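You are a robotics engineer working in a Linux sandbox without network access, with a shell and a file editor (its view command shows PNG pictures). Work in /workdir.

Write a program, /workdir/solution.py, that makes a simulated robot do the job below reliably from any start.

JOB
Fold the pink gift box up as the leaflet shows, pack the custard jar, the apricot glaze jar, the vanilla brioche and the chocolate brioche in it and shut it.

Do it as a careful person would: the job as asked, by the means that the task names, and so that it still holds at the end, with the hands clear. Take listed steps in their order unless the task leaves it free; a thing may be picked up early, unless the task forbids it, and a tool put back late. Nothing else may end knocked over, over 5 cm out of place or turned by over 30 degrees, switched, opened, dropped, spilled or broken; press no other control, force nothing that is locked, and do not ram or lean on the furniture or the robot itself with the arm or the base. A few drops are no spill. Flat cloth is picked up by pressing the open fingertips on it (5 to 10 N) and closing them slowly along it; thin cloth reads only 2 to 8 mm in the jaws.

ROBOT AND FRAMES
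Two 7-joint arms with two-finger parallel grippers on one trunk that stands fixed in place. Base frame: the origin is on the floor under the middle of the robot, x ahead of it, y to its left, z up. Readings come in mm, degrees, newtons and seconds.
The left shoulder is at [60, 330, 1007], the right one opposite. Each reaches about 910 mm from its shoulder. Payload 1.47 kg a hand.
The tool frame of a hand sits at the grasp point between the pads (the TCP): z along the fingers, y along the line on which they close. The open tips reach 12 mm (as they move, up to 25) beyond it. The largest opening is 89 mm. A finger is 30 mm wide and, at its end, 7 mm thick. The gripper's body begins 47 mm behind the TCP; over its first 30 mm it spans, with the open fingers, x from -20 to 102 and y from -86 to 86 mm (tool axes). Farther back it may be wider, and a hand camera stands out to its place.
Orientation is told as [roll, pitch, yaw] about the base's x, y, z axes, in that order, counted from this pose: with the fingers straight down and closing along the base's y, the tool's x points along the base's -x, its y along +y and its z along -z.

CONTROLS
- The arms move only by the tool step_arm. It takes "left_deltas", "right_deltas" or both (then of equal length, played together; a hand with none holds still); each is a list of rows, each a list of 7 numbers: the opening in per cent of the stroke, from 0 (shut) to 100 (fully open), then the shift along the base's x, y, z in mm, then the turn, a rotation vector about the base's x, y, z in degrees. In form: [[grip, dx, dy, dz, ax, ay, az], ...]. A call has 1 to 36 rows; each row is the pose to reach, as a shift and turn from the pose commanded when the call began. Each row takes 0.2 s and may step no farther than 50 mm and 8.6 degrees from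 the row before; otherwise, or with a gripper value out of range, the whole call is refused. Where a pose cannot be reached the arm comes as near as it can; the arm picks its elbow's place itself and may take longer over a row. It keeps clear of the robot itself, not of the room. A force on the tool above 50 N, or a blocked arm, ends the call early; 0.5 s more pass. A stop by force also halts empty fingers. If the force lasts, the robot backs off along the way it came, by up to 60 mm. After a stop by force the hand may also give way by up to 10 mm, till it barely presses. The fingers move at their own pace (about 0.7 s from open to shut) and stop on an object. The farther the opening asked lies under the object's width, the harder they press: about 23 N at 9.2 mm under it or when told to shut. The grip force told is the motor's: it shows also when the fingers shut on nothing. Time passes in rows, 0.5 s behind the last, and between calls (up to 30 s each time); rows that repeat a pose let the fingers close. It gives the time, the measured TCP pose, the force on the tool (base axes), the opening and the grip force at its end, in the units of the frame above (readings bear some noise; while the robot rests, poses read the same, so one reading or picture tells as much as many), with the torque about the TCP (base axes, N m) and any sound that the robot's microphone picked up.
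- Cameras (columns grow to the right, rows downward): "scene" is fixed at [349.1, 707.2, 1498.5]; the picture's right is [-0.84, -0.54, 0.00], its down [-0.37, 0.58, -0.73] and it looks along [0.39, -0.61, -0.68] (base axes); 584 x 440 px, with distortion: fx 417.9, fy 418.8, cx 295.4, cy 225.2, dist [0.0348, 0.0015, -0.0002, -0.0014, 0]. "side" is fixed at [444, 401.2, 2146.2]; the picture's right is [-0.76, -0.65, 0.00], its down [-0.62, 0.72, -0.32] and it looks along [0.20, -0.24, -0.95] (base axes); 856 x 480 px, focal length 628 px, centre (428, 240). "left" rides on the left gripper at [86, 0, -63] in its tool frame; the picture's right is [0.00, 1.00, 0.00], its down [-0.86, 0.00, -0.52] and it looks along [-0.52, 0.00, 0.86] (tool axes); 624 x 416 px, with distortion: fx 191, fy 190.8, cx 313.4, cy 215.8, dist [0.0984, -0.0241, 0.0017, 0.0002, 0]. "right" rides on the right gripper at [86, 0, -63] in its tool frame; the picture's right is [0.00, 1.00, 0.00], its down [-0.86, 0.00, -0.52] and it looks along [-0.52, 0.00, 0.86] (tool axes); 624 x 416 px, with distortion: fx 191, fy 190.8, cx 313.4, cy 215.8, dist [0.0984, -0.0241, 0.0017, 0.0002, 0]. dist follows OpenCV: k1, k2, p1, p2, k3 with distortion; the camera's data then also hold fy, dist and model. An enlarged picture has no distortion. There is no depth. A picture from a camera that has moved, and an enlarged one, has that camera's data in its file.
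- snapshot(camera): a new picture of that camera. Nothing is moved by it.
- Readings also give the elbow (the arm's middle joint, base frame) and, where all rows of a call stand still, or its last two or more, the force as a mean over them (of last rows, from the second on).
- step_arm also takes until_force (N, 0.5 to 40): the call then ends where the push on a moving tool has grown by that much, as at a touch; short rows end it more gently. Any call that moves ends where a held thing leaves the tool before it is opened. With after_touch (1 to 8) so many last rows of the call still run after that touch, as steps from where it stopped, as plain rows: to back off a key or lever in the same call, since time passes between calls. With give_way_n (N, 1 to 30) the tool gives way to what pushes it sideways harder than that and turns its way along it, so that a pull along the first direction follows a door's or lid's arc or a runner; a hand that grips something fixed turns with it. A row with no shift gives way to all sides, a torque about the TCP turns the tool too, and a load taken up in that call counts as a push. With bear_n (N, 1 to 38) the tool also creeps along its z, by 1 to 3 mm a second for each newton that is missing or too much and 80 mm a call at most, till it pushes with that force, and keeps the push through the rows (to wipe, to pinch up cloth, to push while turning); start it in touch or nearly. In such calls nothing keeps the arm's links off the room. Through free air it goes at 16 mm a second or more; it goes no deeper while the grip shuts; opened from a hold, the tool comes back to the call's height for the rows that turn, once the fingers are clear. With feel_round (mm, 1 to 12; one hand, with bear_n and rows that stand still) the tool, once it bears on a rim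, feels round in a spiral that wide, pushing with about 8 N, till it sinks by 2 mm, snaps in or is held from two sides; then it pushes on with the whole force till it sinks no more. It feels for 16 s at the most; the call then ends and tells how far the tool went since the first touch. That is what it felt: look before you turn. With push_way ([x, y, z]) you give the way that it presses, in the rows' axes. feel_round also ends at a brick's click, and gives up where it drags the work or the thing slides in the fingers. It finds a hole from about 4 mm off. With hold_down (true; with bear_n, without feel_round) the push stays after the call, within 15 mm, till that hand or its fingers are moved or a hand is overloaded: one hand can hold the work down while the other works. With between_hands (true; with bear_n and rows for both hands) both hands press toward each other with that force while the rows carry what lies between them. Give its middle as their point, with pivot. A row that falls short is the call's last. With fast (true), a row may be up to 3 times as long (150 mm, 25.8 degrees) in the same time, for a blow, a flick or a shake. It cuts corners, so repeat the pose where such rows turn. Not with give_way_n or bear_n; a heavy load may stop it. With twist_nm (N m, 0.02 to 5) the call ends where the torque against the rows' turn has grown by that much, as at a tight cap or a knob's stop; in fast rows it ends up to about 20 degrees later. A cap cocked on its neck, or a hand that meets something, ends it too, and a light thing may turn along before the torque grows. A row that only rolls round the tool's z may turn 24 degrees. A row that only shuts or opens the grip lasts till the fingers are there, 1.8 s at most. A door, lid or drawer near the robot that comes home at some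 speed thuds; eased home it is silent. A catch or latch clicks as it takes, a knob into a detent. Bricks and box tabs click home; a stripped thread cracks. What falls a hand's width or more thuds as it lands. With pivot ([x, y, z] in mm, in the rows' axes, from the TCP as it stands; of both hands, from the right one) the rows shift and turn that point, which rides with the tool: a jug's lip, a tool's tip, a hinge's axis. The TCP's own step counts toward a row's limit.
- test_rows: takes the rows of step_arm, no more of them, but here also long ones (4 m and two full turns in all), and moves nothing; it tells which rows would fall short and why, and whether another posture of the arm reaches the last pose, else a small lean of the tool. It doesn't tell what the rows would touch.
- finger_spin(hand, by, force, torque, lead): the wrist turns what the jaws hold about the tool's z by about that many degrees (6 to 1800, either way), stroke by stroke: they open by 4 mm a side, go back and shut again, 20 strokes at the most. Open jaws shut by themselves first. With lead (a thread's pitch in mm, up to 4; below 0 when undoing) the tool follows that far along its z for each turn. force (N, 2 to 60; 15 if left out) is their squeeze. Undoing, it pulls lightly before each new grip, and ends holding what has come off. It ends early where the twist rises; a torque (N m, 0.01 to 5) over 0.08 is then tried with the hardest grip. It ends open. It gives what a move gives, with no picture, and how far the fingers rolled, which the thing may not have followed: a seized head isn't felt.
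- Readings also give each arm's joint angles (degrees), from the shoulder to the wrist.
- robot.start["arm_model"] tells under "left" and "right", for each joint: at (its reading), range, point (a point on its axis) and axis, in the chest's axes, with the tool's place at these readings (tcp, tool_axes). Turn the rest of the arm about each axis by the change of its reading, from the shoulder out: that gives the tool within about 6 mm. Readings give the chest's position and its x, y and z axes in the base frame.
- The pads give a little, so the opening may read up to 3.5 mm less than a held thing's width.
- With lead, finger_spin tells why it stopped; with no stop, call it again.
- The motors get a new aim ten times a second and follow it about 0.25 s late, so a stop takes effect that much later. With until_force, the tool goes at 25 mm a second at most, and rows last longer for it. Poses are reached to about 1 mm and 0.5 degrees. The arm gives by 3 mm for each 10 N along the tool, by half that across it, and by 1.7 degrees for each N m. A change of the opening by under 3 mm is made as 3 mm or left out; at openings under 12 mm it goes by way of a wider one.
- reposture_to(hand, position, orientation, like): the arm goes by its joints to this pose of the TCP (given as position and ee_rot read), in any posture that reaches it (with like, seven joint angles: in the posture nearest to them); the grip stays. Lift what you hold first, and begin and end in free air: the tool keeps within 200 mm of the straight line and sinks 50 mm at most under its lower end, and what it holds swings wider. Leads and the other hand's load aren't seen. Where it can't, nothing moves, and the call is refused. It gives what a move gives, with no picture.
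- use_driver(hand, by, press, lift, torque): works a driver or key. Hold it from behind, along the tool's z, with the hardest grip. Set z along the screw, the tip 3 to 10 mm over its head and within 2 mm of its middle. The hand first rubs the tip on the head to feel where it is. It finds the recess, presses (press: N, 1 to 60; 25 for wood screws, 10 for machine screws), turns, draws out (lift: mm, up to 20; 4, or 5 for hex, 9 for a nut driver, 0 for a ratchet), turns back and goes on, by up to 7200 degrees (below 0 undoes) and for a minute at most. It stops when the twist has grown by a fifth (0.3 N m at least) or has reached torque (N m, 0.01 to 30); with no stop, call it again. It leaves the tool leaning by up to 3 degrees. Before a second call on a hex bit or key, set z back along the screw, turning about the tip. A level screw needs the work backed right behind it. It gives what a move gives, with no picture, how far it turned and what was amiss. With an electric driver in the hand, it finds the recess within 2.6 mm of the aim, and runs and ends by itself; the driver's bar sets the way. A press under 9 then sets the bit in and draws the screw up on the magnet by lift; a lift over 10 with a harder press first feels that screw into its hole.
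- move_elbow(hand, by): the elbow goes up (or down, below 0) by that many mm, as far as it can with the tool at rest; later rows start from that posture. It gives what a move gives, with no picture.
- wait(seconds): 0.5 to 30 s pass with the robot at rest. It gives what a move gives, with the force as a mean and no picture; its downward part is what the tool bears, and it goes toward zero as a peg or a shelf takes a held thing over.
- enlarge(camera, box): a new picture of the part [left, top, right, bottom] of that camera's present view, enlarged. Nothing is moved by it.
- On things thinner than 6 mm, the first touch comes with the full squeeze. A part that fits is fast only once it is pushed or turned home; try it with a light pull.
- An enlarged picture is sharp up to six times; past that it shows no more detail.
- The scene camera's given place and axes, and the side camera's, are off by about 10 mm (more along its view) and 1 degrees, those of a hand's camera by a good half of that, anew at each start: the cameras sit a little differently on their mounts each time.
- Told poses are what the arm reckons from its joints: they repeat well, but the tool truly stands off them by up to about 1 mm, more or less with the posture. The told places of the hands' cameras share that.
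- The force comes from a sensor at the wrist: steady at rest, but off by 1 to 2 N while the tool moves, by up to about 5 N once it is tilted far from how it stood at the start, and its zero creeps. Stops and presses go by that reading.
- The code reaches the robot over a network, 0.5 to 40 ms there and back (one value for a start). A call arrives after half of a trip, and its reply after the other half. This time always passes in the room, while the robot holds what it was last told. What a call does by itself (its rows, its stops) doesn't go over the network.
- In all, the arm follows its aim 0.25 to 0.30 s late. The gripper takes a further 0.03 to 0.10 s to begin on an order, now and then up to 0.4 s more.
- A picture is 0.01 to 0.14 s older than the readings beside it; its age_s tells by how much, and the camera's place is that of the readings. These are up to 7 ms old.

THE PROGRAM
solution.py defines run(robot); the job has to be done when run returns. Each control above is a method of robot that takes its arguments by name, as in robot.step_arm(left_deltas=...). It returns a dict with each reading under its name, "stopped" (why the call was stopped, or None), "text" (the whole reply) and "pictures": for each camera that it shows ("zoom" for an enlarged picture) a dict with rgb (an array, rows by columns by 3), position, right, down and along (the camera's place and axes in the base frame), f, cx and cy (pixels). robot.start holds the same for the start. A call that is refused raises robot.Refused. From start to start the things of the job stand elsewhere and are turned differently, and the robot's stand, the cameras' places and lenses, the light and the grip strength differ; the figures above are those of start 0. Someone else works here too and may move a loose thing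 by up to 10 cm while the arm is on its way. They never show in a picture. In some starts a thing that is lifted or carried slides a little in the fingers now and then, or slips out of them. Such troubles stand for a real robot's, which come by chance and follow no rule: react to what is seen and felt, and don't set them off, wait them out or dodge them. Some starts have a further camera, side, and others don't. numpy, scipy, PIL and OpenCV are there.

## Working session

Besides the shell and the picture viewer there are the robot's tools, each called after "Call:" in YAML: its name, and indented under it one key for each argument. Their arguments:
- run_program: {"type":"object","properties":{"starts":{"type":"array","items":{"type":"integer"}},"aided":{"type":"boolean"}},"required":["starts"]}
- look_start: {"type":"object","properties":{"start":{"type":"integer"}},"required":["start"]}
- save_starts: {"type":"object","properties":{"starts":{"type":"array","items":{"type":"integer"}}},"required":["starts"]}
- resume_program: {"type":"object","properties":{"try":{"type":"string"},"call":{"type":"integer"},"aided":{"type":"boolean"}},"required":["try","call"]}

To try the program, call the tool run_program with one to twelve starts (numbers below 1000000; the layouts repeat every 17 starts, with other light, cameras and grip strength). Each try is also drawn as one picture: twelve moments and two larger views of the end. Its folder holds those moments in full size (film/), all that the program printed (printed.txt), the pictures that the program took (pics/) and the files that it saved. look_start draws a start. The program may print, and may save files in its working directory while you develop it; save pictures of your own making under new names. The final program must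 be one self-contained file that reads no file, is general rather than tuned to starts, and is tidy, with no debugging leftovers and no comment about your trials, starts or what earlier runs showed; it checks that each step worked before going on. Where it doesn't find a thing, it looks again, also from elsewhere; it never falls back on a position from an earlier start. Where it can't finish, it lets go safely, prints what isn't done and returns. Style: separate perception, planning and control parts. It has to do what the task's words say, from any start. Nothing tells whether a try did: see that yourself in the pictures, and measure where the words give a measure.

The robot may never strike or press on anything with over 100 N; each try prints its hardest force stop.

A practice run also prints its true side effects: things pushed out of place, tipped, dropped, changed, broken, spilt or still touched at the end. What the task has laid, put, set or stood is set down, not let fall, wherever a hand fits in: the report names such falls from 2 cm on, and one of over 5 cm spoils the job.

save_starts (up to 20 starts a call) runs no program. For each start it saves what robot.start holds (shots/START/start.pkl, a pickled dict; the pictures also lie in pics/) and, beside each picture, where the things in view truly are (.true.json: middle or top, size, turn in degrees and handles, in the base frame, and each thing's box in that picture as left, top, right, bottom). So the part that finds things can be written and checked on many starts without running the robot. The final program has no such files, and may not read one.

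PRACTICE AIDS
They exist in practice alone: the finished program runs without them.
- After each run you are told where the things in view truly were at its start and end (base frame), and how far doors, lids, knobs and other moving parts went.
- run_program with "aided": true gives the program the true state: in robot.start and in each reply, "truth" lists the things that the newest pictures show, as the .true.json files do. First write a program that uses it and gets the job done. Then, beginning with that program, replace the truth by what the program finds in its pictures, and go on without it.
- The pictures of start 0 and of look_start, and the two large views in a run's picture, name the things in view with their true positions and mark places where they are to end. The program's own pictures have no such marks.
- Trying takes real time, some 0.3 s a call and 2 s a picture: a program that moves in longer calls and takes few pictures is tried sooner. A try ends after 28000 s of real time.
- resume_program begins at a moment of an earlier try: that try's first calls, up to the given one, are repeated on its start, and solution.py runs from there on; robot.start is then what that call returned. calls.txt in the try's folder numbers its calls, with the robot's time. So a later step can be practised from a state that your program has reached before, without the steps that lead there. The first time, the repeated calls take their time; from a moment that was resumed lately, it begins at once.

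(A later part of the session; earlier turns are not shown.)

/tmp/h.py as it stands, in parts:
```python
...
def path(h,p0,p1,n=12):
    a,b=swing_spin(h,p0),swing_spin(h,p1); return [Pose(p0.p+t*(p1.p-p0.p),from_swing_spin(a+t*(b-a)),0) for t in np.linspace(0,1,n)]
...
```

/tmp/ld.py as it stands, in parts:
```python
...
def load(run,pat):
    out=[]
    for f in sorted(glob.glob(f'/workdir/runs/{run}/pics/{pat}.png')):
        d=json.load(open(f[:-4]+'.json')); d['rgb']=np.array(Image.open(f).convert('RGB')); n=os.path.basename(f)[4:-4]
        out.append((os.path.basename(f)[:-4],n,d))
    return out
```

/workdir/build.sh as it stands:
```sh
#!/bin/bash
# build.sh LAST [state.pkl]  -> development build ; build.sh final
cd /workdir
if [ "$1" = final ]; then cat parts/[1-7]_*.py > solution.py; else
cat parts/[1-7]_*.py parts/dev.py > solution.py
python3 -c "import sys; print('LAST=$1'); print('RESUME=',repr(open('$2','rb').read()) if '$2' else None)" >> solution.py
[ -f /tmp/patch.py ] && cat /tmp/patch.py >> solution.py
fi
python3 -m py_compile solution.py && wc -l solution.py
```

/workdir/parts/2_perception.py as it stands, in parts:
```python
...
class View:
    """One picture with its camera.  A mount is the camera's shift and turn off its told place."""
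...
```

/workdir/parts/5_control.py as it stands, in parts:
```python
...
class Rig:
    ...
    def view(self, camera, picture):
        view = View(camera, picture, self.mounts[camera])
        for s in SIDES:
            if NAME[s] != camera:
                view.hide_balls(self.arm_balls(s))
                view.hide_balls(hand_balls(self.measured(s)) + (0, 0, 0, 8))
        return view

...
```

```bash
cd /workdir; cat parts/6_job.py
```

```text
# ======================================================================================
# The steps of the job
# ======================================================================================

PLACE = {"x": 5, "y": 5, "yaw": 2}
PARK = {s: Pose((390, 500 * s, 1080), axes(-UP, (1, 0, 0)), 0) for s in SIDES}


def require(condition, complaint):
    if not condition:
        raise Trouble(complaint)


def arc(pose_at, first, last, step=5):
    return [pose_at(angle) for angle in sweep(first, last, step)]


class Job:
    def __init__(self, robot):
        self.rig = Rig(robot)
        self.box = self.table = self.board = self.scene = None
        self.views, self.packed = [], {}

    # ---- looking

    def pictures(self, box):
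        """What both hands' cameras and the scene camera show of the box."""
        self.views = [self.rig.snapshot(NAME[s]) for s in SIDES] + [self.rig.close_up(self.scene, box.corners())]
        return self.views

    def glance(self, folds=None):
        """Measure the box's place and these folds ({panel: how far it may be off}) from where the hands are."""
        box = refit_box(self.pictures(self.box), self.box, {**PLACE, **(folds or {})})
        share, count = agreement(self.views, box)
        require(share > 0.6 and count > 30, "the box does not show as it should")
        self.box = box

    def look(self, folds=None, sides=SIDES):
        """The same from above the box and, failing that, from other places."""
        for turn, higher in ((0, 0), (25, 50), (-20, 50)):
            above = Frame(self.box["x"], self.box["y"], self.box["z"] + higher, turn)
            self.rig.fly({s: LOOK[s] for s in sides}, above)
            try:
                return self.glance(folds)
            except Trouble:
                pass
        raise Trouble("the box does not show as it should")

    def feel_height(self, box):
        """The table's height, by a touch on the blank."""
        rig = self.rig
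        rig.fly({LEFT: box.frame.pose(probe_pose(200)), RIGHT: PARK[RIGHT]})
        rig.go({LEFT: probe_pose(18)}, box.frame)
        require(rig.feel(LEFT, -30 * UP, 2) is not None, "the table is not where it seems to be")
        height = rig.measured(LEFT).backed(-tip_length(0)).p[2] - CARD
        rig.go({LEFT: probe_pose(200)}, box.frame)
        return height

    def survey(self):
        """Find the blank, the table's edge and the board, and learn how the cameras sit on their mounts."""
        rig, unknown = self.rig, {"x": 50, "y": 50, "z": 50, "yaw": 10}
        views = [rig.snapshot(camera) for camera in ("scene", "left", "right")]
        self.scene = views[0]
        box = search_flat_blank(views, np.arange(620, 861, 30))
        box = fit_box(views, box, unknown, rig.mounts, (40, 30, 25, 18, 12, 8, 5, 4))
        middle = Frame(*box.frame.point((55, 0, 0)), 0)
        views = views[1:]
        for poses in SURVEY:
            rig.fly(poses, middle)
            views += [rig.snapshot(NAME[s]) for s in SIDES]
        views.append(rig.close_up(self.scene, box.corners()))
        box = fit_box(views, box, unknown, rig.mounts)
        self.box, self.views = fit_box(views, box.but({"z": self.feel_height(box)}), PLACE, rig.mounts), views
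        self.scene.set_mount(rig.mounts["scene"])
        share, count = agreement(views, self.box)
        require(share > 0.85 and count > 500, "the flat blank is not found")
        self.table = find_table_edge(views, self.box)
        require(self.table is not None, "the table's edge is not found")
        self.board = find_board(views + [self.scene], self.table)
        require(self.board is not None, "the board is not found")
        self.look()

    # ---- the front and back walls

    def bring_to_edge(self):
        """Slide the blank square to the table's edge, so that its front panel overhangs."""
        rig, lead = self.rig, vec(-4, 0, 0)
        for attempt in range(7):
            spot = working_spot(self.table, self.board, self.box, 80, margin=18)
            off = vec(*spot.local(self.box.frame.o)[:2], wrap(self.box["yaw"] - spot.yaw))
            if -6 < off[0] < 5 and -8 < off[1] < 25 and abs(off[2]) < 3:
                return
            frame = self.box.frame
            rig.go({s: [drag_pose(s, frame, z) for z in (200, 60)] for s in SIDES}, mm=45)
            self.glance()
            if np.linalg.norm(self.box.frame.o - frame.o) < 10:
                # The blank lags behind the fingers, so they go on by a share of what was missing before.
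                lead = np.clip(lead - 0.6 * off * (attempt > 0), (-12, -5, -3), (12, 5, 3))
                path = slide_path(self.board, self.box, Frame(*spot.point((*lead[:2], 0)), spot.yaw + lead[2]))
                rig.go({s: drag_pose(s, frame, 12) for s in SIDES})
                rig.go({s: drag_pose(s, frame, -2) for s in SIDES}, mm=4)
                rig.go({s: [drag_pose(s, f, -2) for f in path] for s in SIDES}, mm=10)
                rig.go({s: [drag_pose(s, path[-1], z) for z in (4, 15, 200)] for s in SIDES})
                self.box = self.box.at(spot)
            self.look()
        raise Trouble("the blank will not slide to the table's edge")

    def fold_back_wall(self):
        """Tip the blank over the table's edge to get a finger under it, hold it down and swing the wall over."""
        rig, flat = self.rig, self.box["back"] < 30
        if flat:
            self.bring_to_edge()
        frame, first = self.box.frame, 20 if flat else self.box["back"] - 12
        swing = np.clip((rig.arm[LEFT].span(frame.pose(back_push(45))) - 668) / 3.5, 0, 15)
        push = functools.partial(back_push, swing=swing)
        beside = back_push(first, 2 * swing).shifted((0, 60, 0))
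        rig.prepare(LEFT, [beside.shifted((-20, 0, 130)), beside] + arc(push, first, 142, 12), frame)
        rig.go({LEFT: beside}, frame)
        if flat:
            edge = -self.table.local(frame.point((0, -35, 0)))[0]
            rig.prepare(RIGHT, [seesaw_pose(edge, 0, 130), seesaw_pose(edge, 26), hold_from_front(60)], frame)
            rig.go({RIGHT: seesaw_pose(edge, 0, 12)}, frame)
            rig.go({RIGHT: [seesaw_pose(edge, a, -a / 17) for a in (0, 13, 26)]}, frame, mm=3)
        rig.go({LEFT: push(first)}, frame, mm=15)
        if flat:
            rig.go({RIGHT: [seesaw_pose(edge, 13), seesaw_pose(edge, 0, 10)]}, frame, mm=4)
            rig.go({RIGHT: seesaw_pose(edge, 0, 90)}, frame)
        rig.prepare(RIGHT, [hold_from_front(110), hold_from_front(-8)], frame)
        rig.go({RIGHT: hold_from_front(30)}, frame)
        rig.go({RIGHT: hold_from_front(-8)}, frame, mm=5)
        rig.go({LEFT: arc(push, first, 142, 4)}, frame, mm=15)
        rig.wait(30)
        rig.go({LEFT: arc(push, 142, 68, 4)}, frame, mm=15)
        rig.go({LEFT: [back_push(68, swing + 12).shifted(d) for d in ((0, 62, 15), (-55, 68, 110))],
                RIGHT: [hold_from_front(15), hold_from_front(140).shifted((-20, -50, 0))]}, frame)
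        self.box = self.box.but({"back": 78, "lid": -6})
        self.look({"back": 20, "lid": 8, ("back ear", LEFT): 10, ("back ear", RIGHT): 10, ("wing", LEFT): 8})
        require(self.box["back"] > 62, "the back wall does not stand")

    def fold_front_wall(self):
        """Lift the overhanging front panel, then crease it far past upright with the bottom held down."""
        rig, flat = self.rig, self.box["front"] < 30
        if flat:
            self.bring_to_edge()
        frame, first = self.box.frame, -12 if flat else self.box["front"] - 18
        before = front_push(first).shifted((-32, 0, 0))
        rig.prepare(LEFT, [hold_from_left(0, 150).shifted((-30, 60, 0)), hold_from_left(0, -5)], frame)
        rig.go({LEFT: hold_from_left(0, 15)}, frame)
        rig.prepare(RIGHT, [before.shifted((30, -60, 150)), before] + arc(front_push, first, 142, 15), frame)
        rig.go({RIGHT: [before.shifted((0, 0, 70)), before]}, frame)
        rig.go({LEFT: hold_from_left(0, -5), RIGHT: front_push(first)}, frame, mm=8)
        rig.go({RIGHT: arc(front_push, first, 110, 4) + arc(front_push, 110, 50, 4)}, frame, mm=15)
        rig.go({LEFT: [hold_from_left(0, 12), hold_from_left(35, 12)]}, frame)
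        rig.go({LEFT: hold_from_left(35, -5)}, frame, mm=5)
        rig.go({RIGHT: arc(front_push, 50, 142, 4)}, frame, mm=15)
        rig.wait(30)
        rig.go({RIGHT: arc(front_push, 142, 62, 4)}, frame, mm=15)
        rig.go({LEFT: [hold_from_left(35, 15), hold_from_left(10, 150).shifted((0, 70, 0))],
                RIGHT: [front_push(62).shifted(d) for d in ((-30, -30, 40), (-20, -70, 150))]}, frame)
        self.box = self.box.but({"front": 79})
        self.look({"front": 20, "back": 4, "lid": 4})
        require(self.box["front"] > 62, "the front wall does not stand")

    # ---- the ears

    def hold_front_wall(self, s):
        """Take the front wall in hand s and stand it upright."""
        rig, frame, angle = self.rig, self.box.frame, self.box["front"]
        rig.fly({-s: PARK[-s]})
        rig.prepare(s, [front_pinch(s, angle, 45, 190), front_pinch(s, angle, 45)], frame)
        rig.go({s: front_pinch(s, angle, 45)}, frame)
        rig.grip({s: 0})
        require(1 < rig.measured(s).w < 6, "the front wall is not in the hand")
        rig.go({s: [front_pinch(s, 90.5), front_pinch(s, 90.5).shifted((0, 0, -3))]}, frame, mm=8)
        self.box = self.box.but({"front": 90.5})

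    def carry(self, s, spot):
        """Slide the box to spot by the front wall that hand s holds."""
        held = front_pinch(s, 90.5)
        path = [self.box.frame] + slide_path(self.board, self.box, spot)
        self.rig.go({s: [f.pose(held.shifted(UP)) for f in path] + [spot.pose(held.shifted(-3 * UP))]}, mm=15, deg=3)
        self.box = self.box.at(spot)

    def free_front_wall(self, s):
        self.rig.grip({s: 40})
        self.rig.go({s: front_pinch(s, 88, 40, 170)}, self.box.frame)

    def straighten_wing(self):
        """Bend back the left wing, which raising the back wall has left in the side flap's way."""
        rig, frame, turn = self.rig, self.box.frame, functools.partial(wing_turn, self.box)
        near = turn(self.box["wing", LEFT], 45)
        rig.prepare(LEFT, [near.backed(55), near, turn(-24)], frame)
        rig.go({LEFT: near}, frame)
        rig.grip({LEFT: 0})
        rig.go({LEFT: arc(turn, self.box["wing", LEFT], -24) + arc(turn, -24, -5)}, frame, mm=10)
        rig.grip({LEFT: 30})
        rig.go({LEFT: [turn(-5, 30).backed(42).shifted(d) for d in ((0, 0, 0), (-60, 30, 0))]}, frame)
        self.box = self.box.but({("wing", LEFT): -5})

    def fold_ears(self, s):
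        """Crease both ears of side s inward while the other hand holds the front wall."""
        rig = self.rig
        room = [ear_push(s, end, 85, angle).shifted((0, s * out, 0))
                for end in (1, -1) for angle, out in ((-30, 40), (30, 0), (140, 0))]
        self.hold_front_wall(-s)
        self.carry(-s, working_spot(self.table, self.board, self.box, 84, (470, 470), room, 15))
        self.look({"back": 4, "lid": 4, ("back ear", s): 10, ("front ear", s): 5}, [s])
        if s == LEFT and self.box["wing", s] > 0:
            self.straighten_wing()
        frame, out = self.box.frame, vec(0, 45 * s, 0)
        for end, wall in ((1, "back"), (-1, "front")):
            push = functools.partial(ear_push, s, end, self.box[wall])
            first = min(self.box[wall + " ear", s], 50) - 25
            rig.prepare(s, [push(first).shifted(out + 110 * UP), push(first), push(70), push(142)], frame)
            rig.go({s: [push(first).shifted(out), push(first)]}, frame)
            rig.go({s: arc(push, first, 142, 8)}, frame, mm=12)
            rig.wait(10)
            rig.go({s: arc(push, 142, 60, 8) + [push(60).shifted(out + 40 * UP)]}, frame, mm=12)
            self.box = self.box.but({(wall + " ear", s): 82})
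        rig.shift(s, 100 * UP)
        self.free_front_wall(-s)
        self.box = self.box.but({"front": 80})
        self.look({"front": 5, "back": 5, "lid": 4, ("back ear", s): 15, ("front ear", s): 15, ("wing", s): 8})
        require(min(self.box["back ear", s], self.box["front ear", s]) > 62, f"a {NAME[s]} ear does not stay in")

    # ---- the side walls

    def square_walls(self):
        """Stand both walls upright by pressing on the left ears, then keep them so by the right ears."""
        rig, frame = self.rig, self.box.frame
        path, over = squaring_path(self.box["back"], self.box["front"]), ears_pinch(105, 45).shifted((-30, 0, 0))
        above, eased = path[0].shifted(15 * UP), path[-1].opened(path[-1].w + 5)
        rig.prepare(LEFT, [above.backed(70).shifted(45 * UP), above, eased], frame)
        rig.prepare(RIGHT, [over.shifted((-10, 0, 70)), ears_pinch(41, 45)], frame)
        rig.go({LEFT: [above.backed(40), above], RIGHT: over}, frame)
        rig.go({LEFT: path[0]}, frame, mm=3)
        rig.go({LEFT: [pose for pose in path for _ in range(2)]}, frame)
        rig.grip({LEFT: eased.w})
        rig.go({RIGHT: ears_pinch(41, 45)}, frame)
        rig.grip({RIGHT: 0})
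        require(1 < rig.measured(RIGHT).w < 7, "the right ears are not in the hand")
        rig.go({LEFT: [eased.shifted(20 * UP), eased.shifted(60 * UP).backed(70)]}, frame)
        rig.shift(RIGHT, -3 * UP)
        self.box = squared = self.box.but({"front": 89.5, "back": 89.5, ("back ear", RIGHT): 90, ("front ear", RIGHT): 90})
        self.look({"front": 5, "back": 8}, [LEFT])
        require(min(self.box["front"], self.box["back"]) > 85, "the front and back walls do not stand upright")
        self.box = squared

    def roll_side(self, s, spot):
        """Raise side flap s, slide the box to spot, roll the flap over the ears and press its tabs home.

        The other hand holds the box, and tips it at first to let a finger under the flap.
        """
        rig, frame = self.rig, self.box.frame
        lift, roll, rock = (functools.partial(pose_at, s) for pose_at in (flap_lift, flap_roll, flap_rock))
        first, held = 22, frame.local_pose(rig.aim[-s])
        rising = [lift(first).backed(60).shifted(110 * UP)] + arc(lift, first, 90, 35)
        rolling = [lift(90)] + arc(roll, 0, 180, 15) + [seat_pose(s, 100)]
        rig.prepare(s, rising + [frame.local_pose(spot.pose(q)) for q in rolling], frame)
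        tipped = held.turned((1, 0, 0), 15 * s, vec(0, -103 * s, 0)).shifted(3 * UP)
        rig.go({s: lift(first).backed(60), -s: tipped}, frame, deg=3)
        rig.go({s: lift(first)}, frame, mm=15)
        rig.go({-s: held}, frame, deg=3)
        rig.go({s: arc(lift, first, 90)}, frame, mm=15)
        self.box = self.box.but({("outer", s): 90})
        if np.linalg.norm(spot.o - frame.o) > 1:
            rig.go({s: [f.pose(lift(90)) for f in (frame, spot, spot)],
                    -s: [f.pose(held.shifted(z * UP)) for f, z in ((frame, 4), (spot, 4), (spot, 0))]}, mm=10)
            self.box, frame = self.box.at(spot), spot
        rig.go({s: arc(roll, 0, 180)}, frame, mm=8)
        clicks = rig.clicks
        for inward in (1, 1, 2, 3):
            if rig.clicks == clicks:
                rig.go({s: [rock(-2)] * 3 + arc(rock, -2, -7, 1) + arc(rock, -7, inward, 1) + [rock(inward)]}, frame)
        rig.grip({s: 30})
        rig.go({s: [roll(180).opened(30).shifted(d) for d in ((-10, 0, 30), (-30, 10 * s, 75))]}, frame)
        rig.go({s: [seat_pose(s, 100), seat_pose(s, 82)]}, frame)
        rig.feel(s, -30 * UP, 25)
        rig.go({s: [seat_pose(s, 110), seat_pose(s, 170).shifted((-30, 30 * s, 0))]}, frame)
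        self.box = self.box.but({("outer", s): 90, ("top", s): 90, ("inner", s): 90, "front": 89.5, "back": 89.5,
                                 ("back ear", s): 90, ("front ear", s): 90})

    def lean_lid(self):
        """Bend the lid back, out of the way of the packing."""
        away = lid_lean(15).shifted((-20, -60, 0))
        self.rig.prepare(RIGHT, [away, lid_lean(15), lid_lean(-34)], self.box.frame)
        self.rig.go({RIGHT: arc(lid_lean, 15, -34, 7) + arc(lid_lean, -34, 0, 12) + [away]}, self.box.frame, mm=15)
        self.box = self.box.but({"lid": -14})

    def check_side(self, s, clicks):
        self.look({"lid": 6, ("outer", s): 15, ("top", s): 15})
        require(self.rig.clicks > clicks and self.box["outer", s] > 80, f"the {NAME[s]} wall is not locked")
        self.box = self.box.but({("outer", s): 90, ("top", s): 90})

    def fold_left_wall(self):
        clicks = self.rig.clicks
        spot = working_spot(self.table, self.board, self.box, 84, (585, 535), margin=15)
        if np.linalg.norm(spot.o - self.box.frame.o) > 20:
            self.hold_front_wall(LEFT)
            self.carry(LEFT, spot)
            self.free_front_wall(LEFT)
            self.look({"front": 8, "back": 4, "lid": 4})
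        self.square_walls()
        self.roll_side(LEFT, self.box.frame)
        self.rig.grip({RIGHT: 30})
        self.rig.go({RIGHT: [ears_pinch(80, 30).shifted((-25, 0, 0)), ears_pinch(170, 30).shifted((-50, 0, 0))]}, self.box.frame)
        self.check_side(LEFT, clicks)

    def fold_right_wall(self):
        clicks = self.rig.clicks
        self.hold_front_wall(LEFT)
        folded = self.box.but({("outer", RIGHT): 90})
        self.roll_side(RIGHT, working_spot(self.table, self.board, folded, 118, (490, 490), margin=85))
        self.lean_lid()
        self.rig.fly({RIGHT: PARK[RIGHT]})
        self.free_front_wall(LEFT)
        self.check_side(RIGHT, clicks)

    # ---- packing

    def locate(self, views, item, near, reach):
        """The item's foot, on the board or else on the table or in the box."""
        foot = find_item(views, item, near, reach, self.box["z"] + BOARD_HEIGHT)
        if foot is None or board_gap(self.board, [foot])[0] > 0:
            foot = find_item(views, item, near, reach, self.box["z"] + 1)
        return foot

    def look_for_items(self, spots):
        """Where the items stand, seen by the right hand from above these spots."""
        views = []
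        for spot in spots:
            reach = spot - self.rig.arm[RIGHT].shoulder[:2]
            self.rig.fly({RIGHT: grasp_pose((*spot, self.box["z"] + 200), np.degrees(np.arctan2(*reach[::-1])), 30, 88)})
            views.append(self.rig.snapshot("right"))
        near = np.mean(spots, axis=0)
        feet = {item: self.locate(views, item, near, 200 + abs(spots - near).max()) for item in ITEMS}
        return {item: foot for item, foot in feet.items() if foot is not None}

    def look_into_box(self):
        """Measure the box's place, and tell which items stand in it and where."""
        self.look({"lid": 5}, [RIGHT])
        frame = self.box.frame
        self.rig.go({RIGHT: grasp_pose((-25, 0, 150), 0, 30, 88)}, frame)
        view = self.rig.snapshot("right")
        feet = {item: find_item([view], item, frame.o, 110, frame.o[2] + CARD) for item in ITEMS}
        self.packed = {item: foot for item, foot in feet.items()
                       if foot is not None and (abs(frame.local(foot)[:2]) < (50, 85)).all()}

    def search_item(self, item):
        """Look for the item over the board and then round about.  Gives the feet of all that show."""
        middle, front = self.board.mean(axis=0), self.box.frame.point((-30, -220, 0))[:2]
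        for spots in ([middle], [middle + (60, -70), middle + (-40, 60)], [front, (front + middle) / 2]):
            feet = self.look_for_items(np.array(spots))
            if item in feet:
                return feet
        raise Trouble(f"the {item.name} is not found")

    def pick_up(self, item):
        """Take the item in the right hand, following it if it is moved meanwhile."""
        rig, feet = self.rig, self.search_item(item)
        foot = feet.pop(item)
        obstacles = np.vstack([box_points(self.box)] + [item_points(*other) for other in feet.items()])
        for _ in range(4):
            azimuth = grasp_azimuth(item, foot, rig.arm[RIGHT].shoulder, obstacles)
            above = grasp_pose(foot + 60 * UP, azimuth, item.tilt, item.width + 22)
            rig.go({RIGHT: [above.shifted(50 * UP), above]})
            before, foot = foot, self.locate([rig.snapshot("right")], item, foot, 120)
            require(foot is not None, f"the {item.name} is no longer where it was")
            if np.linalg.norm(foot - before) < 10:
                break
        rig.go({RIGHT: grasp_pose(foot + 45 * UP, azimuth, item.tilt, item.width + 22)})
        require(rig.feel(RIGHT, -45 * UP, 4) is None, f"the hand cannot get round the {item.name}")
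        rig.grip({RIGHT: item.squeeze})
        require(item.holds(rig.measured(RIGHT).w), f"the {item.name} is not in the hand")
        rig.go({RIGHT: rig.aim[RIGHT].shifted(8 * UP)}, mm=4, carrying=True)
        rig.go({RIGHT: grasp_pose((*foot[:2], self.box["z"] + 75), azimuth, item.tilt, item.squeeze)}, mm=25, carrying=True)

    def put_in(self, item):
        """Carry the item round the front of the open lid and set it down in its place."""
        rig, frame, (u, v) = self.rig, self.box.frame, item.slot
        start = frame.local_pose(rig.aim[RIGHT])
        route = [(-25, -220, 88), (-25, v, 88), (min(u, 21), v, 80), (u, v, 52), (u, v, 15)]
        path = [start.shifted((0, min(-240 - start.p[1], 0), 3))] + [grasp_pose(p, 0, item.tilt, item.squeeze) for p in route]
        rig.go({RIGHT: path}, frame, mm=30, carrying=True)
        require(item.holds(rig.measured(RIGHT).w), f"the {item.name} has slipped from the hand")
        rig.feel(RIGHT, -28 * UP, 2)
        rig.grip({RIGHT: item.width + 9})
        rig.go({RIGHT: [grasp_pose(p, 0, item.tilt, item.width + 9) for p in ((u - 10, v, 55), (-40, v, 110))]}, frame)

    def pack(self, item):
        self.rig.fly({LEFT: PARK[LEFT]})
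        if item not in self.packed:
            self.pick_up(item)
            self.put_in(item)
            self.look_into_box()
        require(item in self.packed, f"the {item.name} does not stand in the box")

    # ---- the lid

    def crease_tuck(self):
        """Fold the tuck flap over in the right hand's jaws while the left hand holds the box."""
        rig = self.rig
        self.look({"lid": 5, "tuck": 10})
        frame, lid, tuck = self.box.frame, self.box["lid"], self.box["tuck"]
        rig.prepare(LEFT, [wall_pinch(-45, 170, 30), wall_pinch(-25, 50, 30)], frame)
        rig.go({LEFT: [wall_pinch(-30, 100, 30), wall_pinch(-25, 50, 30)]}, frame)
        rig.grip({LEFT: 0})
        require(4 < rig.measured(LEFT).w < 14, "the left wall is not in the hand")
        rig.shift(LEFT, -3 * UP)
        over = arc(lambda a: tuck_pinch(np.interp(a, [0, 60, 140], [lid, -8, -25]), a), tuck, 142, 6)
        back = arc(lambda a: tuck_pinch(np.interp(a, [80, 142], [lid - 2, -25]), a), 142, 80, 7)
        near = tuck_pinch(lid, tuck, 50)
        rig.prepare(RIGHT, [near.backed(60), near] + over, frame)
        rig.go({RIGHT: near}, frame)
        rig.grip({RIGHT: 0})
        require(1 < rig.measured(RIGHT).w < 6, "the tuck flap is not in the hand")
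        rig.go({RIGHT: over}, frame, mm=10)
        rig.wait(15)
        rig.go({RIGHT: back}, frame)
        rig.grip({s: 30 for s in SIDES})
        rig.go({RIGHT: back[-1].opened(30).backed(90), LEFT: wall_pinch(-40, 150, 30)}, frame)
        self.box = self.box.but({"tuck": 80})
        self.look({"lid": 8, "tuck": 15})
        require(self.box["tuck"] > 60, "the tuck flap does not stay folded")

    def crease_wings(self):
        """With a wing in each hand, bend the lid forward a little, then fold the wings."""
        rig, frame, lid = self.rig, self.box.frame, self.box["lid"]
        wing = {s: self.box["wing", s] for s in SIDES}
        bend = {s: arc(lambda a: wing_pinch(s, a, wing[s]).shifted(-1.5 * UP), lid, 30, 6)
                + arc(lambda a: wing_pinch(s, a, wing[s]), 30, 3, 6) for s in SIDES}
        fold = {s: [wing_pinch(s, 3, a) for a in np.linspace(wing[s], 78, 12)]
                + arc(lambda a: wing_pinch(s, np.interp(a, [40, 78], [11, 3]), a), 78, 40) for s in SIDES}
        near = {s: wing_pinch(s, lid, wing[s], 40) for s in SIDES}
        for s in SIDES:
            rig.prepare(s, [near[s].backed(55), near[s]] + bend[s] + fold[s], frame)
        rig.go(near, frame)
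        rig.grip({s: 0 for s in SIDES})
        require(all(1 < rig.measured(s).w < 6 for s in SIDES), "a wing is not in the hand")
        rig.go(bend, frame, mm=10)
        rig.go(fold, frame, mm=10)
        rig.grip({s: 25 for s in SIDES})
        rig.go({s: fold[s][-1].opened(25).backed(70) for s in SIDES}, frame)
        self.box = self.box.but({"lid": 11, ("wing", LEFT): 38, ("wing", RIGHT): 38})
        self.look({"lid": 8, "tuck": 5, ("wing", LEFT): 12, ("wing", RIGHT): 12})
        require(min(self.box["wing", s] for s in SIDES) > 22, "a wing does not stay folded")

    def lower_lid(self):
        """Press the wings in, push the lid down till they are between the side walls, and keep it there."""
        rig, frame, lid = self.rig, self.box.frame, self.box["lid"]
        for s in SIDES:
            beside = lid_corner(s, lid, gap=6, out=80)
            rig.prepare(s, [beside.shifted(50 * UP), beside, lid_corner(s, lid), lid_corner(s, 69)], frame)
        rig.go({s: lid_corner(s, lid, gap=6, out=80) for s in SIDES}, frame)
        rig.go({s: lid_corner(s, lid, gap=6) for s in SIDES}, frame, mm=6)
        rig.go({s: arc(functools.partial(lid_corner, s), lid, 52) for s in SIDES}, frame, mm=8)
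        rig.go({s: [lid_corner(s, 52, opening, out=8) for opening in (50, 65, 80)] for s in SIDES}, frame, mm=4)
        rig.go({LEFT: [lid_corner(LEFT, 52, 80, 25, out) for out in (12, 60)]}, frame)
        # Pushing the lid has drawn the box forward.
        self.box = self.box.at(Frame(*frame.point((-13, 0, 0)), frame.yaw))
        rig.go({LEFT: [lid_press(44).shifted((0, 60, 60)), lid_press(44).shifted(15 * UP)]}, self.box.frame)
        rig.shift(LEFT, -29 * UP, mm=4)
        rig.go({RIGHT: [lid_corner(RIGHT, 52, 80, 25, out) for out in (12, 110)]}, frame)
        self.box = self.box.but({"lid": 50, ("wing", LEFT): 88, ("wing", RIGHT): 88})

    def tuck_in(self):
        """Steer the tuck flap in behind the front wall while the left hand lowers the lid."""
        rig, frame = self.rig, self.box.frame
        lid, press = lid_follower(frame.local_pose(rig.aim[LEFT]))
        ready = tuck_push(50, 60, 38).shifted((-20, 0, 0))
        rig.go({LEFT: press(50), RIGHT: [ready.shifted((-20, -60, 40)), ready]}, frame)
        rig.go({RIGHT: arc(lambda a: tuck_push(50, a, 33), 60, 117, 8)}, frame, mm=8)
        steer = [tuck_push(a, *lookup([(50, 117, 33), (63, 117, 26), (69, 110, 23)], a)) for a in sweep(50, 69, 3)]
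        rig.go({LEFT: arc(press, 50, 69, 3), RIGHT: steer}, frame, mm=5)
        rig.shift(RIGHT, frame.R @ (-40, -20, 20), mm=10)
        self.box = self.box.but({"lid": 69, "tuck": 97})

    def shut_lid(self):
        rig = self.rig
        self.lower_lid()
        self.look({"x": 10, "lid": 8, "tuck": 5}, [RIGHT])
        self.tuck_in()
        self.look({"lid": 5, "tuck": 15}, [RIGHT])
        require(self.box["tuck"] > 88, "the tuck flap is not behind the front wall")
        lid, press = lid_follower(self.box.frame.local_pose(rig.aim[LEFT]))
        rig.go({LEFT: arc(press, lid, 84, 3)}, self.box.frame, mm=4)
        require(rig.feel(LEFT, -24 * UP, 10) is not None, "the lid does not come home")
        rig.shift(LEFT, 20 * UP, mm=5)
        rig.shift(LEFT, 100 * UP)
        self.box = self.box.but({"lid": 90, "tuck": 90})
        self.look({"lid": 10})
        require(self.box["lid"] > 82, "the lid does not stay shut")

    # ---- the whole job

    def let_go(self):
        """Set down or release what the hands hold, draw them back along their fingers and raise them."""
        rig = self.rig
        rig.resume_from_measured()
        rig.aim = dict(rig.sent)
        for s in sorted(SIDES, key=lambda s: rig.grips(s)):
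            with contextlib.suppress(Trouble, rig.robot.Refused):
                if rig.grips(s):
                    if rig.measured(s).w > 30:
                        rig.feel(s, -200 * UP, 2)
                    rig.grip({s: rig.measured(s).w + 12})
            if self.box is not None and rig.aim[s].p[2] < self.box["z"] + 250:
                with contextlib.suppress(Trouble, rig.robot.Refused):
                    rig.go({s: rig.aim[s].backed(60)}, mm=15)
                with contextlib.suppress(Trouble, rig.robot.Refused):
                    rig.shift(s, (self.box["z"] + 270 - rig.aim[s].p[2]) * UP)

    def steps(self):
        """What each step is for, the step, and how to take stock before it is tried again."""
        def review(*panels):
            return functools.partial(self.look, {"lid": 8, **{panel: 35 for panel in panels}})

        def side(s):
            return [(part, s) for part in ("outer", "top", "inner")]

        return [("finding the blank and the board", self.survey, functools.partial(self.rig.fly, PARK)),
                ("folding the back wall", self.fold_back_wall, review("back")),
                ("folding the front wall", self.fold_front_wall, review("front")),
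                *[(f"folding the {NAME[s]} ears", functools.partial(self.fold_ears, s),
                   review("front", "back", ("front ear", s), ("back ear", s))) for s in SIDES],
                ("folding the left wall", self.fold_left_wall, review("front", "back", *side(LEFT))),
                ("folding the right wall", self.fold_right_wall, review(*side(RIGHT))),
                *[(f"packing the {item.name}", functools.partial(self.pack, item), self.look_into_box) for item in ITEMS],
                ("folding the tuck flap", self.crease_tuck, review("tuck")),
                ("folding the lid's wings", self.crease_wings, review(("wing", LEFT), ("wing", RIGHT))),
                ("shutting the lid", self.shut_lid, review("lid", "tuck"))]
```

```bash
cd /workdir; cat /tmp/ld.py; ls runs | tail -20; nproc
```

```text
exec(open('/workdir/solution.py').read())
import glob,json,os
from PIL import Image
def load(run,pat):
    out=[]
    for f in sorted(glob.glob(f'/workdir/runs/{run}/pics/{pat}.png')):
        d=json.load(open(f[:-4]+'.json')); d['rgb']=np.array(Image.open(f).convert('RGB')); n=os.path.basename(f)[4:-4]
        out.append((os.path.basename(f)[:-4],n,d))
    return out
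068_start13
069_start13
070_start13
071_start13
072_start13
073_start0
073_start7
073_start9
074_start0
075_start0
076_start1
076_start12
076_start4
076_start7
076_start8
076_start9
077_start8
078_start8
079_start1
080_start1
2
```

View /workdir/runs/076_start7/pics/315_right.png

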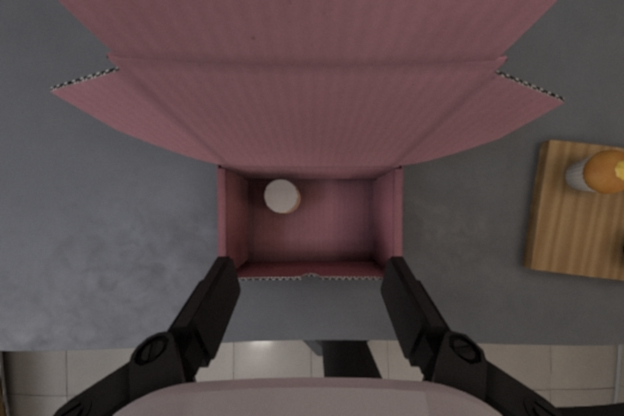

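```bash
cd /workdir; ./build.sh final >/dev/null; cat > /tmp/w.py <<'E'
exec(open('/tmp/ld.py').read())
import sys
# find all right pics whose truth has jar in box
for f in sorted(glob.glob('runs/0[5-8]*/pics/*_right.png')):
    t=f[:-4]+'.true.json'
    d=json.load(open(f[:-4]+'.json'))
    if not os.path.exists(t): continue
    print(f); break
print(os.listdir('runs/076_start7')); print(sorted(os.listdir('runs/076_start7/pics'))[-8:])
print(open('runs/076_start7/pics/315_right.json').read()[:1500])
E
python3 /tmp/w.py; tail -12 runs/076_start7/printed.txt
```

```text
['state1.pkl', 'film', 'calls.txt', 'state3.pkl', 'solution.py', 'state6.pkl', 'state4.pkl', 'state5.pkl', 'printed.txt', 'state2.pkl', 'pics', 'state7.pkl', 'film.png']
['311_left.json', '311_left.png', '312_right.json', '312_right.png', '313_zoom.json', '313_zoom.png', '315_right.json', '315_right.png']
{"position": [504.2, 121.1, 1025.7], "right": [-0.0058, -1.0, 0.0046], "down": [-0.9998, 0.0058, 0.019], "along": [-0.019, -0.0045, -0.9998], "f": 191.0, "cx": 313.4, "cy": 215.8, "fy": 190.8, "dist": [0.0984, -0.0241, 0.0017, 0.0002, 0], "model": "radial", "age_s": 0.047}
  see #185 box 586.4,119.2,-0.0 ag0.95/752 err(0.4,-0.8,-0.0) front=83/81 back=69 lid=-2/0
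   #207 step heard: click, click
   #208 step left hand out of reach, approached as far as the arm can: row 1 (row 1: the arm can't take that pose from this posture; short by 0.0 mm and 4.0 degrees)
  see #220 box 590.6,119.2,-0.1 ag0.92/708 err(0.6,-0.8,-0.1) lid=-1/-0 Lo=90/90 Lt=90/93 (Li=90/86) (Rfe=90/84)
== 6 done: folding the left wall resume 219 t=492
   #236 step heard: click, click
   #237 step right hand out of reach, approached as far as the arm can: row 1 (row 1: the arm can't take that pose from this posture; short by 0.0 mm and 4.0 degrees)
  see #254 box 492.8,119.9,-0.2 ag0.95/707 err(0.8,-0.1,-0.2) lid=-8/-8 (Lt=90/93) Ro=92/90 Rt=86/93 (Ri=90/86)
== 7 done: folding the right wall resume 253 t=566
  see #274 box 492.5,121.2,-0.2 ag0.91/528 err(0.5,-0.8,-0.2) lid=-8/-8 (Rt=90/93) (Ri=90/86)
Trouble in packing the custard jar: the custard jar does not stand in the box
   TROUBLE at call 276 lines [1686, 1304]
```

```bash
cd /workdir; cat > /tmp/w.py <<'E'
exec(open('/tmp/ld.py').read())
ims=[]
for f in sorted(glob.glob('runs/0[4-8]*/pics/*_right.png')):
    d=json.load(open(f[:-4]+'.json'))
    if d['along'][2]<-0.995 and 1010<d['position'][2]<1040 and d['position'][1]>60 and d['right'][1]<-0.99:
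        d['rgb']=np.array(Image.open(f).convert('RGB'))
        ims.append((f,d))
print(len(ims))
import collections
print(collections.Counter(f.split('/')[1] for f,_ in ims))
tiles=[]
for f,d in ims[-24:]:
    t=cv2.resize(d['rgb'][150:290,205:420].copy(),None,fx=1.5,fy=1.5); cv2.putText(t,f[5:-10].replace('/pics/',' '),(2,12),0,0.45,(255,255,255),1); tiles.append(t)
while len(tiles)%4: tiles.append(tiles[0]*0)
Image.fromarray(np.vstack([np.hstack(tiles[i:i+4]) for i in range(0,len(tiles),4)])).save('view/inbox.png')
E
python3 /tmp/w.py
```

```text
9
Counter({'073_start0': 4, '076_start9': 4, '076_start7': 1})
```

View /workdir/view/inbox.png

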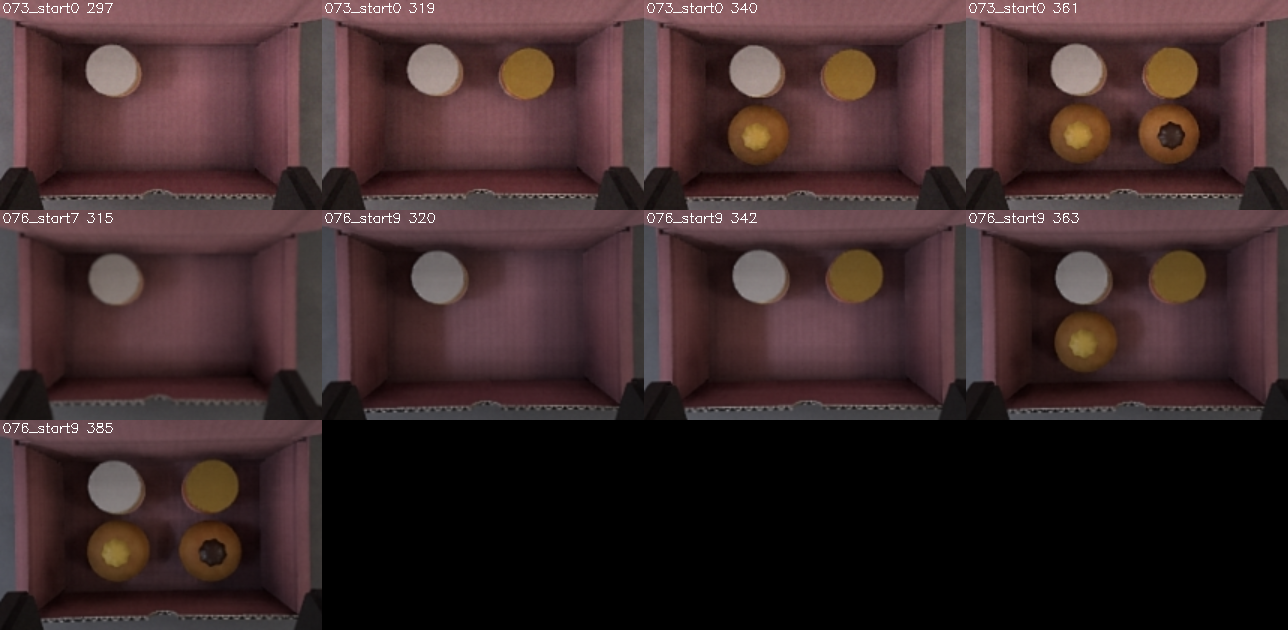

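```bash
cd /workdir; cat > /tmp/w.py <<'E'
exec(open('/tmp/ld.py').read())
np.set_printoptions(precision=2,suppress=True)
for run,n,pts in (('073_start0','361',[(112,70),(205,72),(115,133),(115,150),(205,133),(160,100),(60,100)]),('076_start7','315',[(116,68),(200,70),(160,130),(50,100)]),('076_start9','385',[(115,66),(210,66),(116,132),(116,152),(212,132),(163,100),(55,100)])):
    (_,_,d),=load(run,n+'_right'); view=View('right',d)
    log = np.log(view.smooth + 4)
    tone = np.stack([log[..., 0] - log[..., 1], log[..., 1] - log[..., 2], log[..., 1]], axis=-1)
    grey = (abs(tone[..., 0]) < 0.12) & (abs(tone[..., 1]) < 0.2) & (view.hidden < 0.1) & (view.light > 100)
    t=tone-np.median(tone[grey],axis=0); print(run,np.median(tone[grey],axis=0))
    for x,y in pts: print('  ',x,y,t[int(150+y/1.5),int(205+x/1.5)])
E
python3 /tmp/w.py
```

```text
073_start0 [0.06 0.01 4.72]
   112 70 [0.05 0.02 0.3 ]
   205 72 [ 0.25  0.73 -0.06]
   115 133 [0.2  0.73 0.24]
   115 150 [ 0.36  0.6  -0.45]
   205 133 [ 0.31  0.12 -0.96]
   160 100 [ 0.36 -0.04 -0.47]
   60 100 [ 0.48  0.02 -1.14]
076_start7 [ 0.02 -0.02  4.47]
   116 68 [0.08 0.06 0.27]
   200 70 [ 0.38 -0.06 -0.31]
   160 130 [ 0.37 -0.04 -0.18]
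   50 100 [ 0.5   0.02 -0.65]
076_start9 [ 0.01 -0.01  4.46]
   115 66 [0.04 0.01 0.32]
   210 66 [ 0.26  0.75 -0.09]
   116 132 [0.18 0.72 0.34]
   116 152 [ 0.35  0.58 -0.29]
   212 132 [ 0.36  0.14 -1.05]
   163 100 [ 0.41 -0.04 -0.59]
   55 100 [ 0.51  0.04 -0.93]
```

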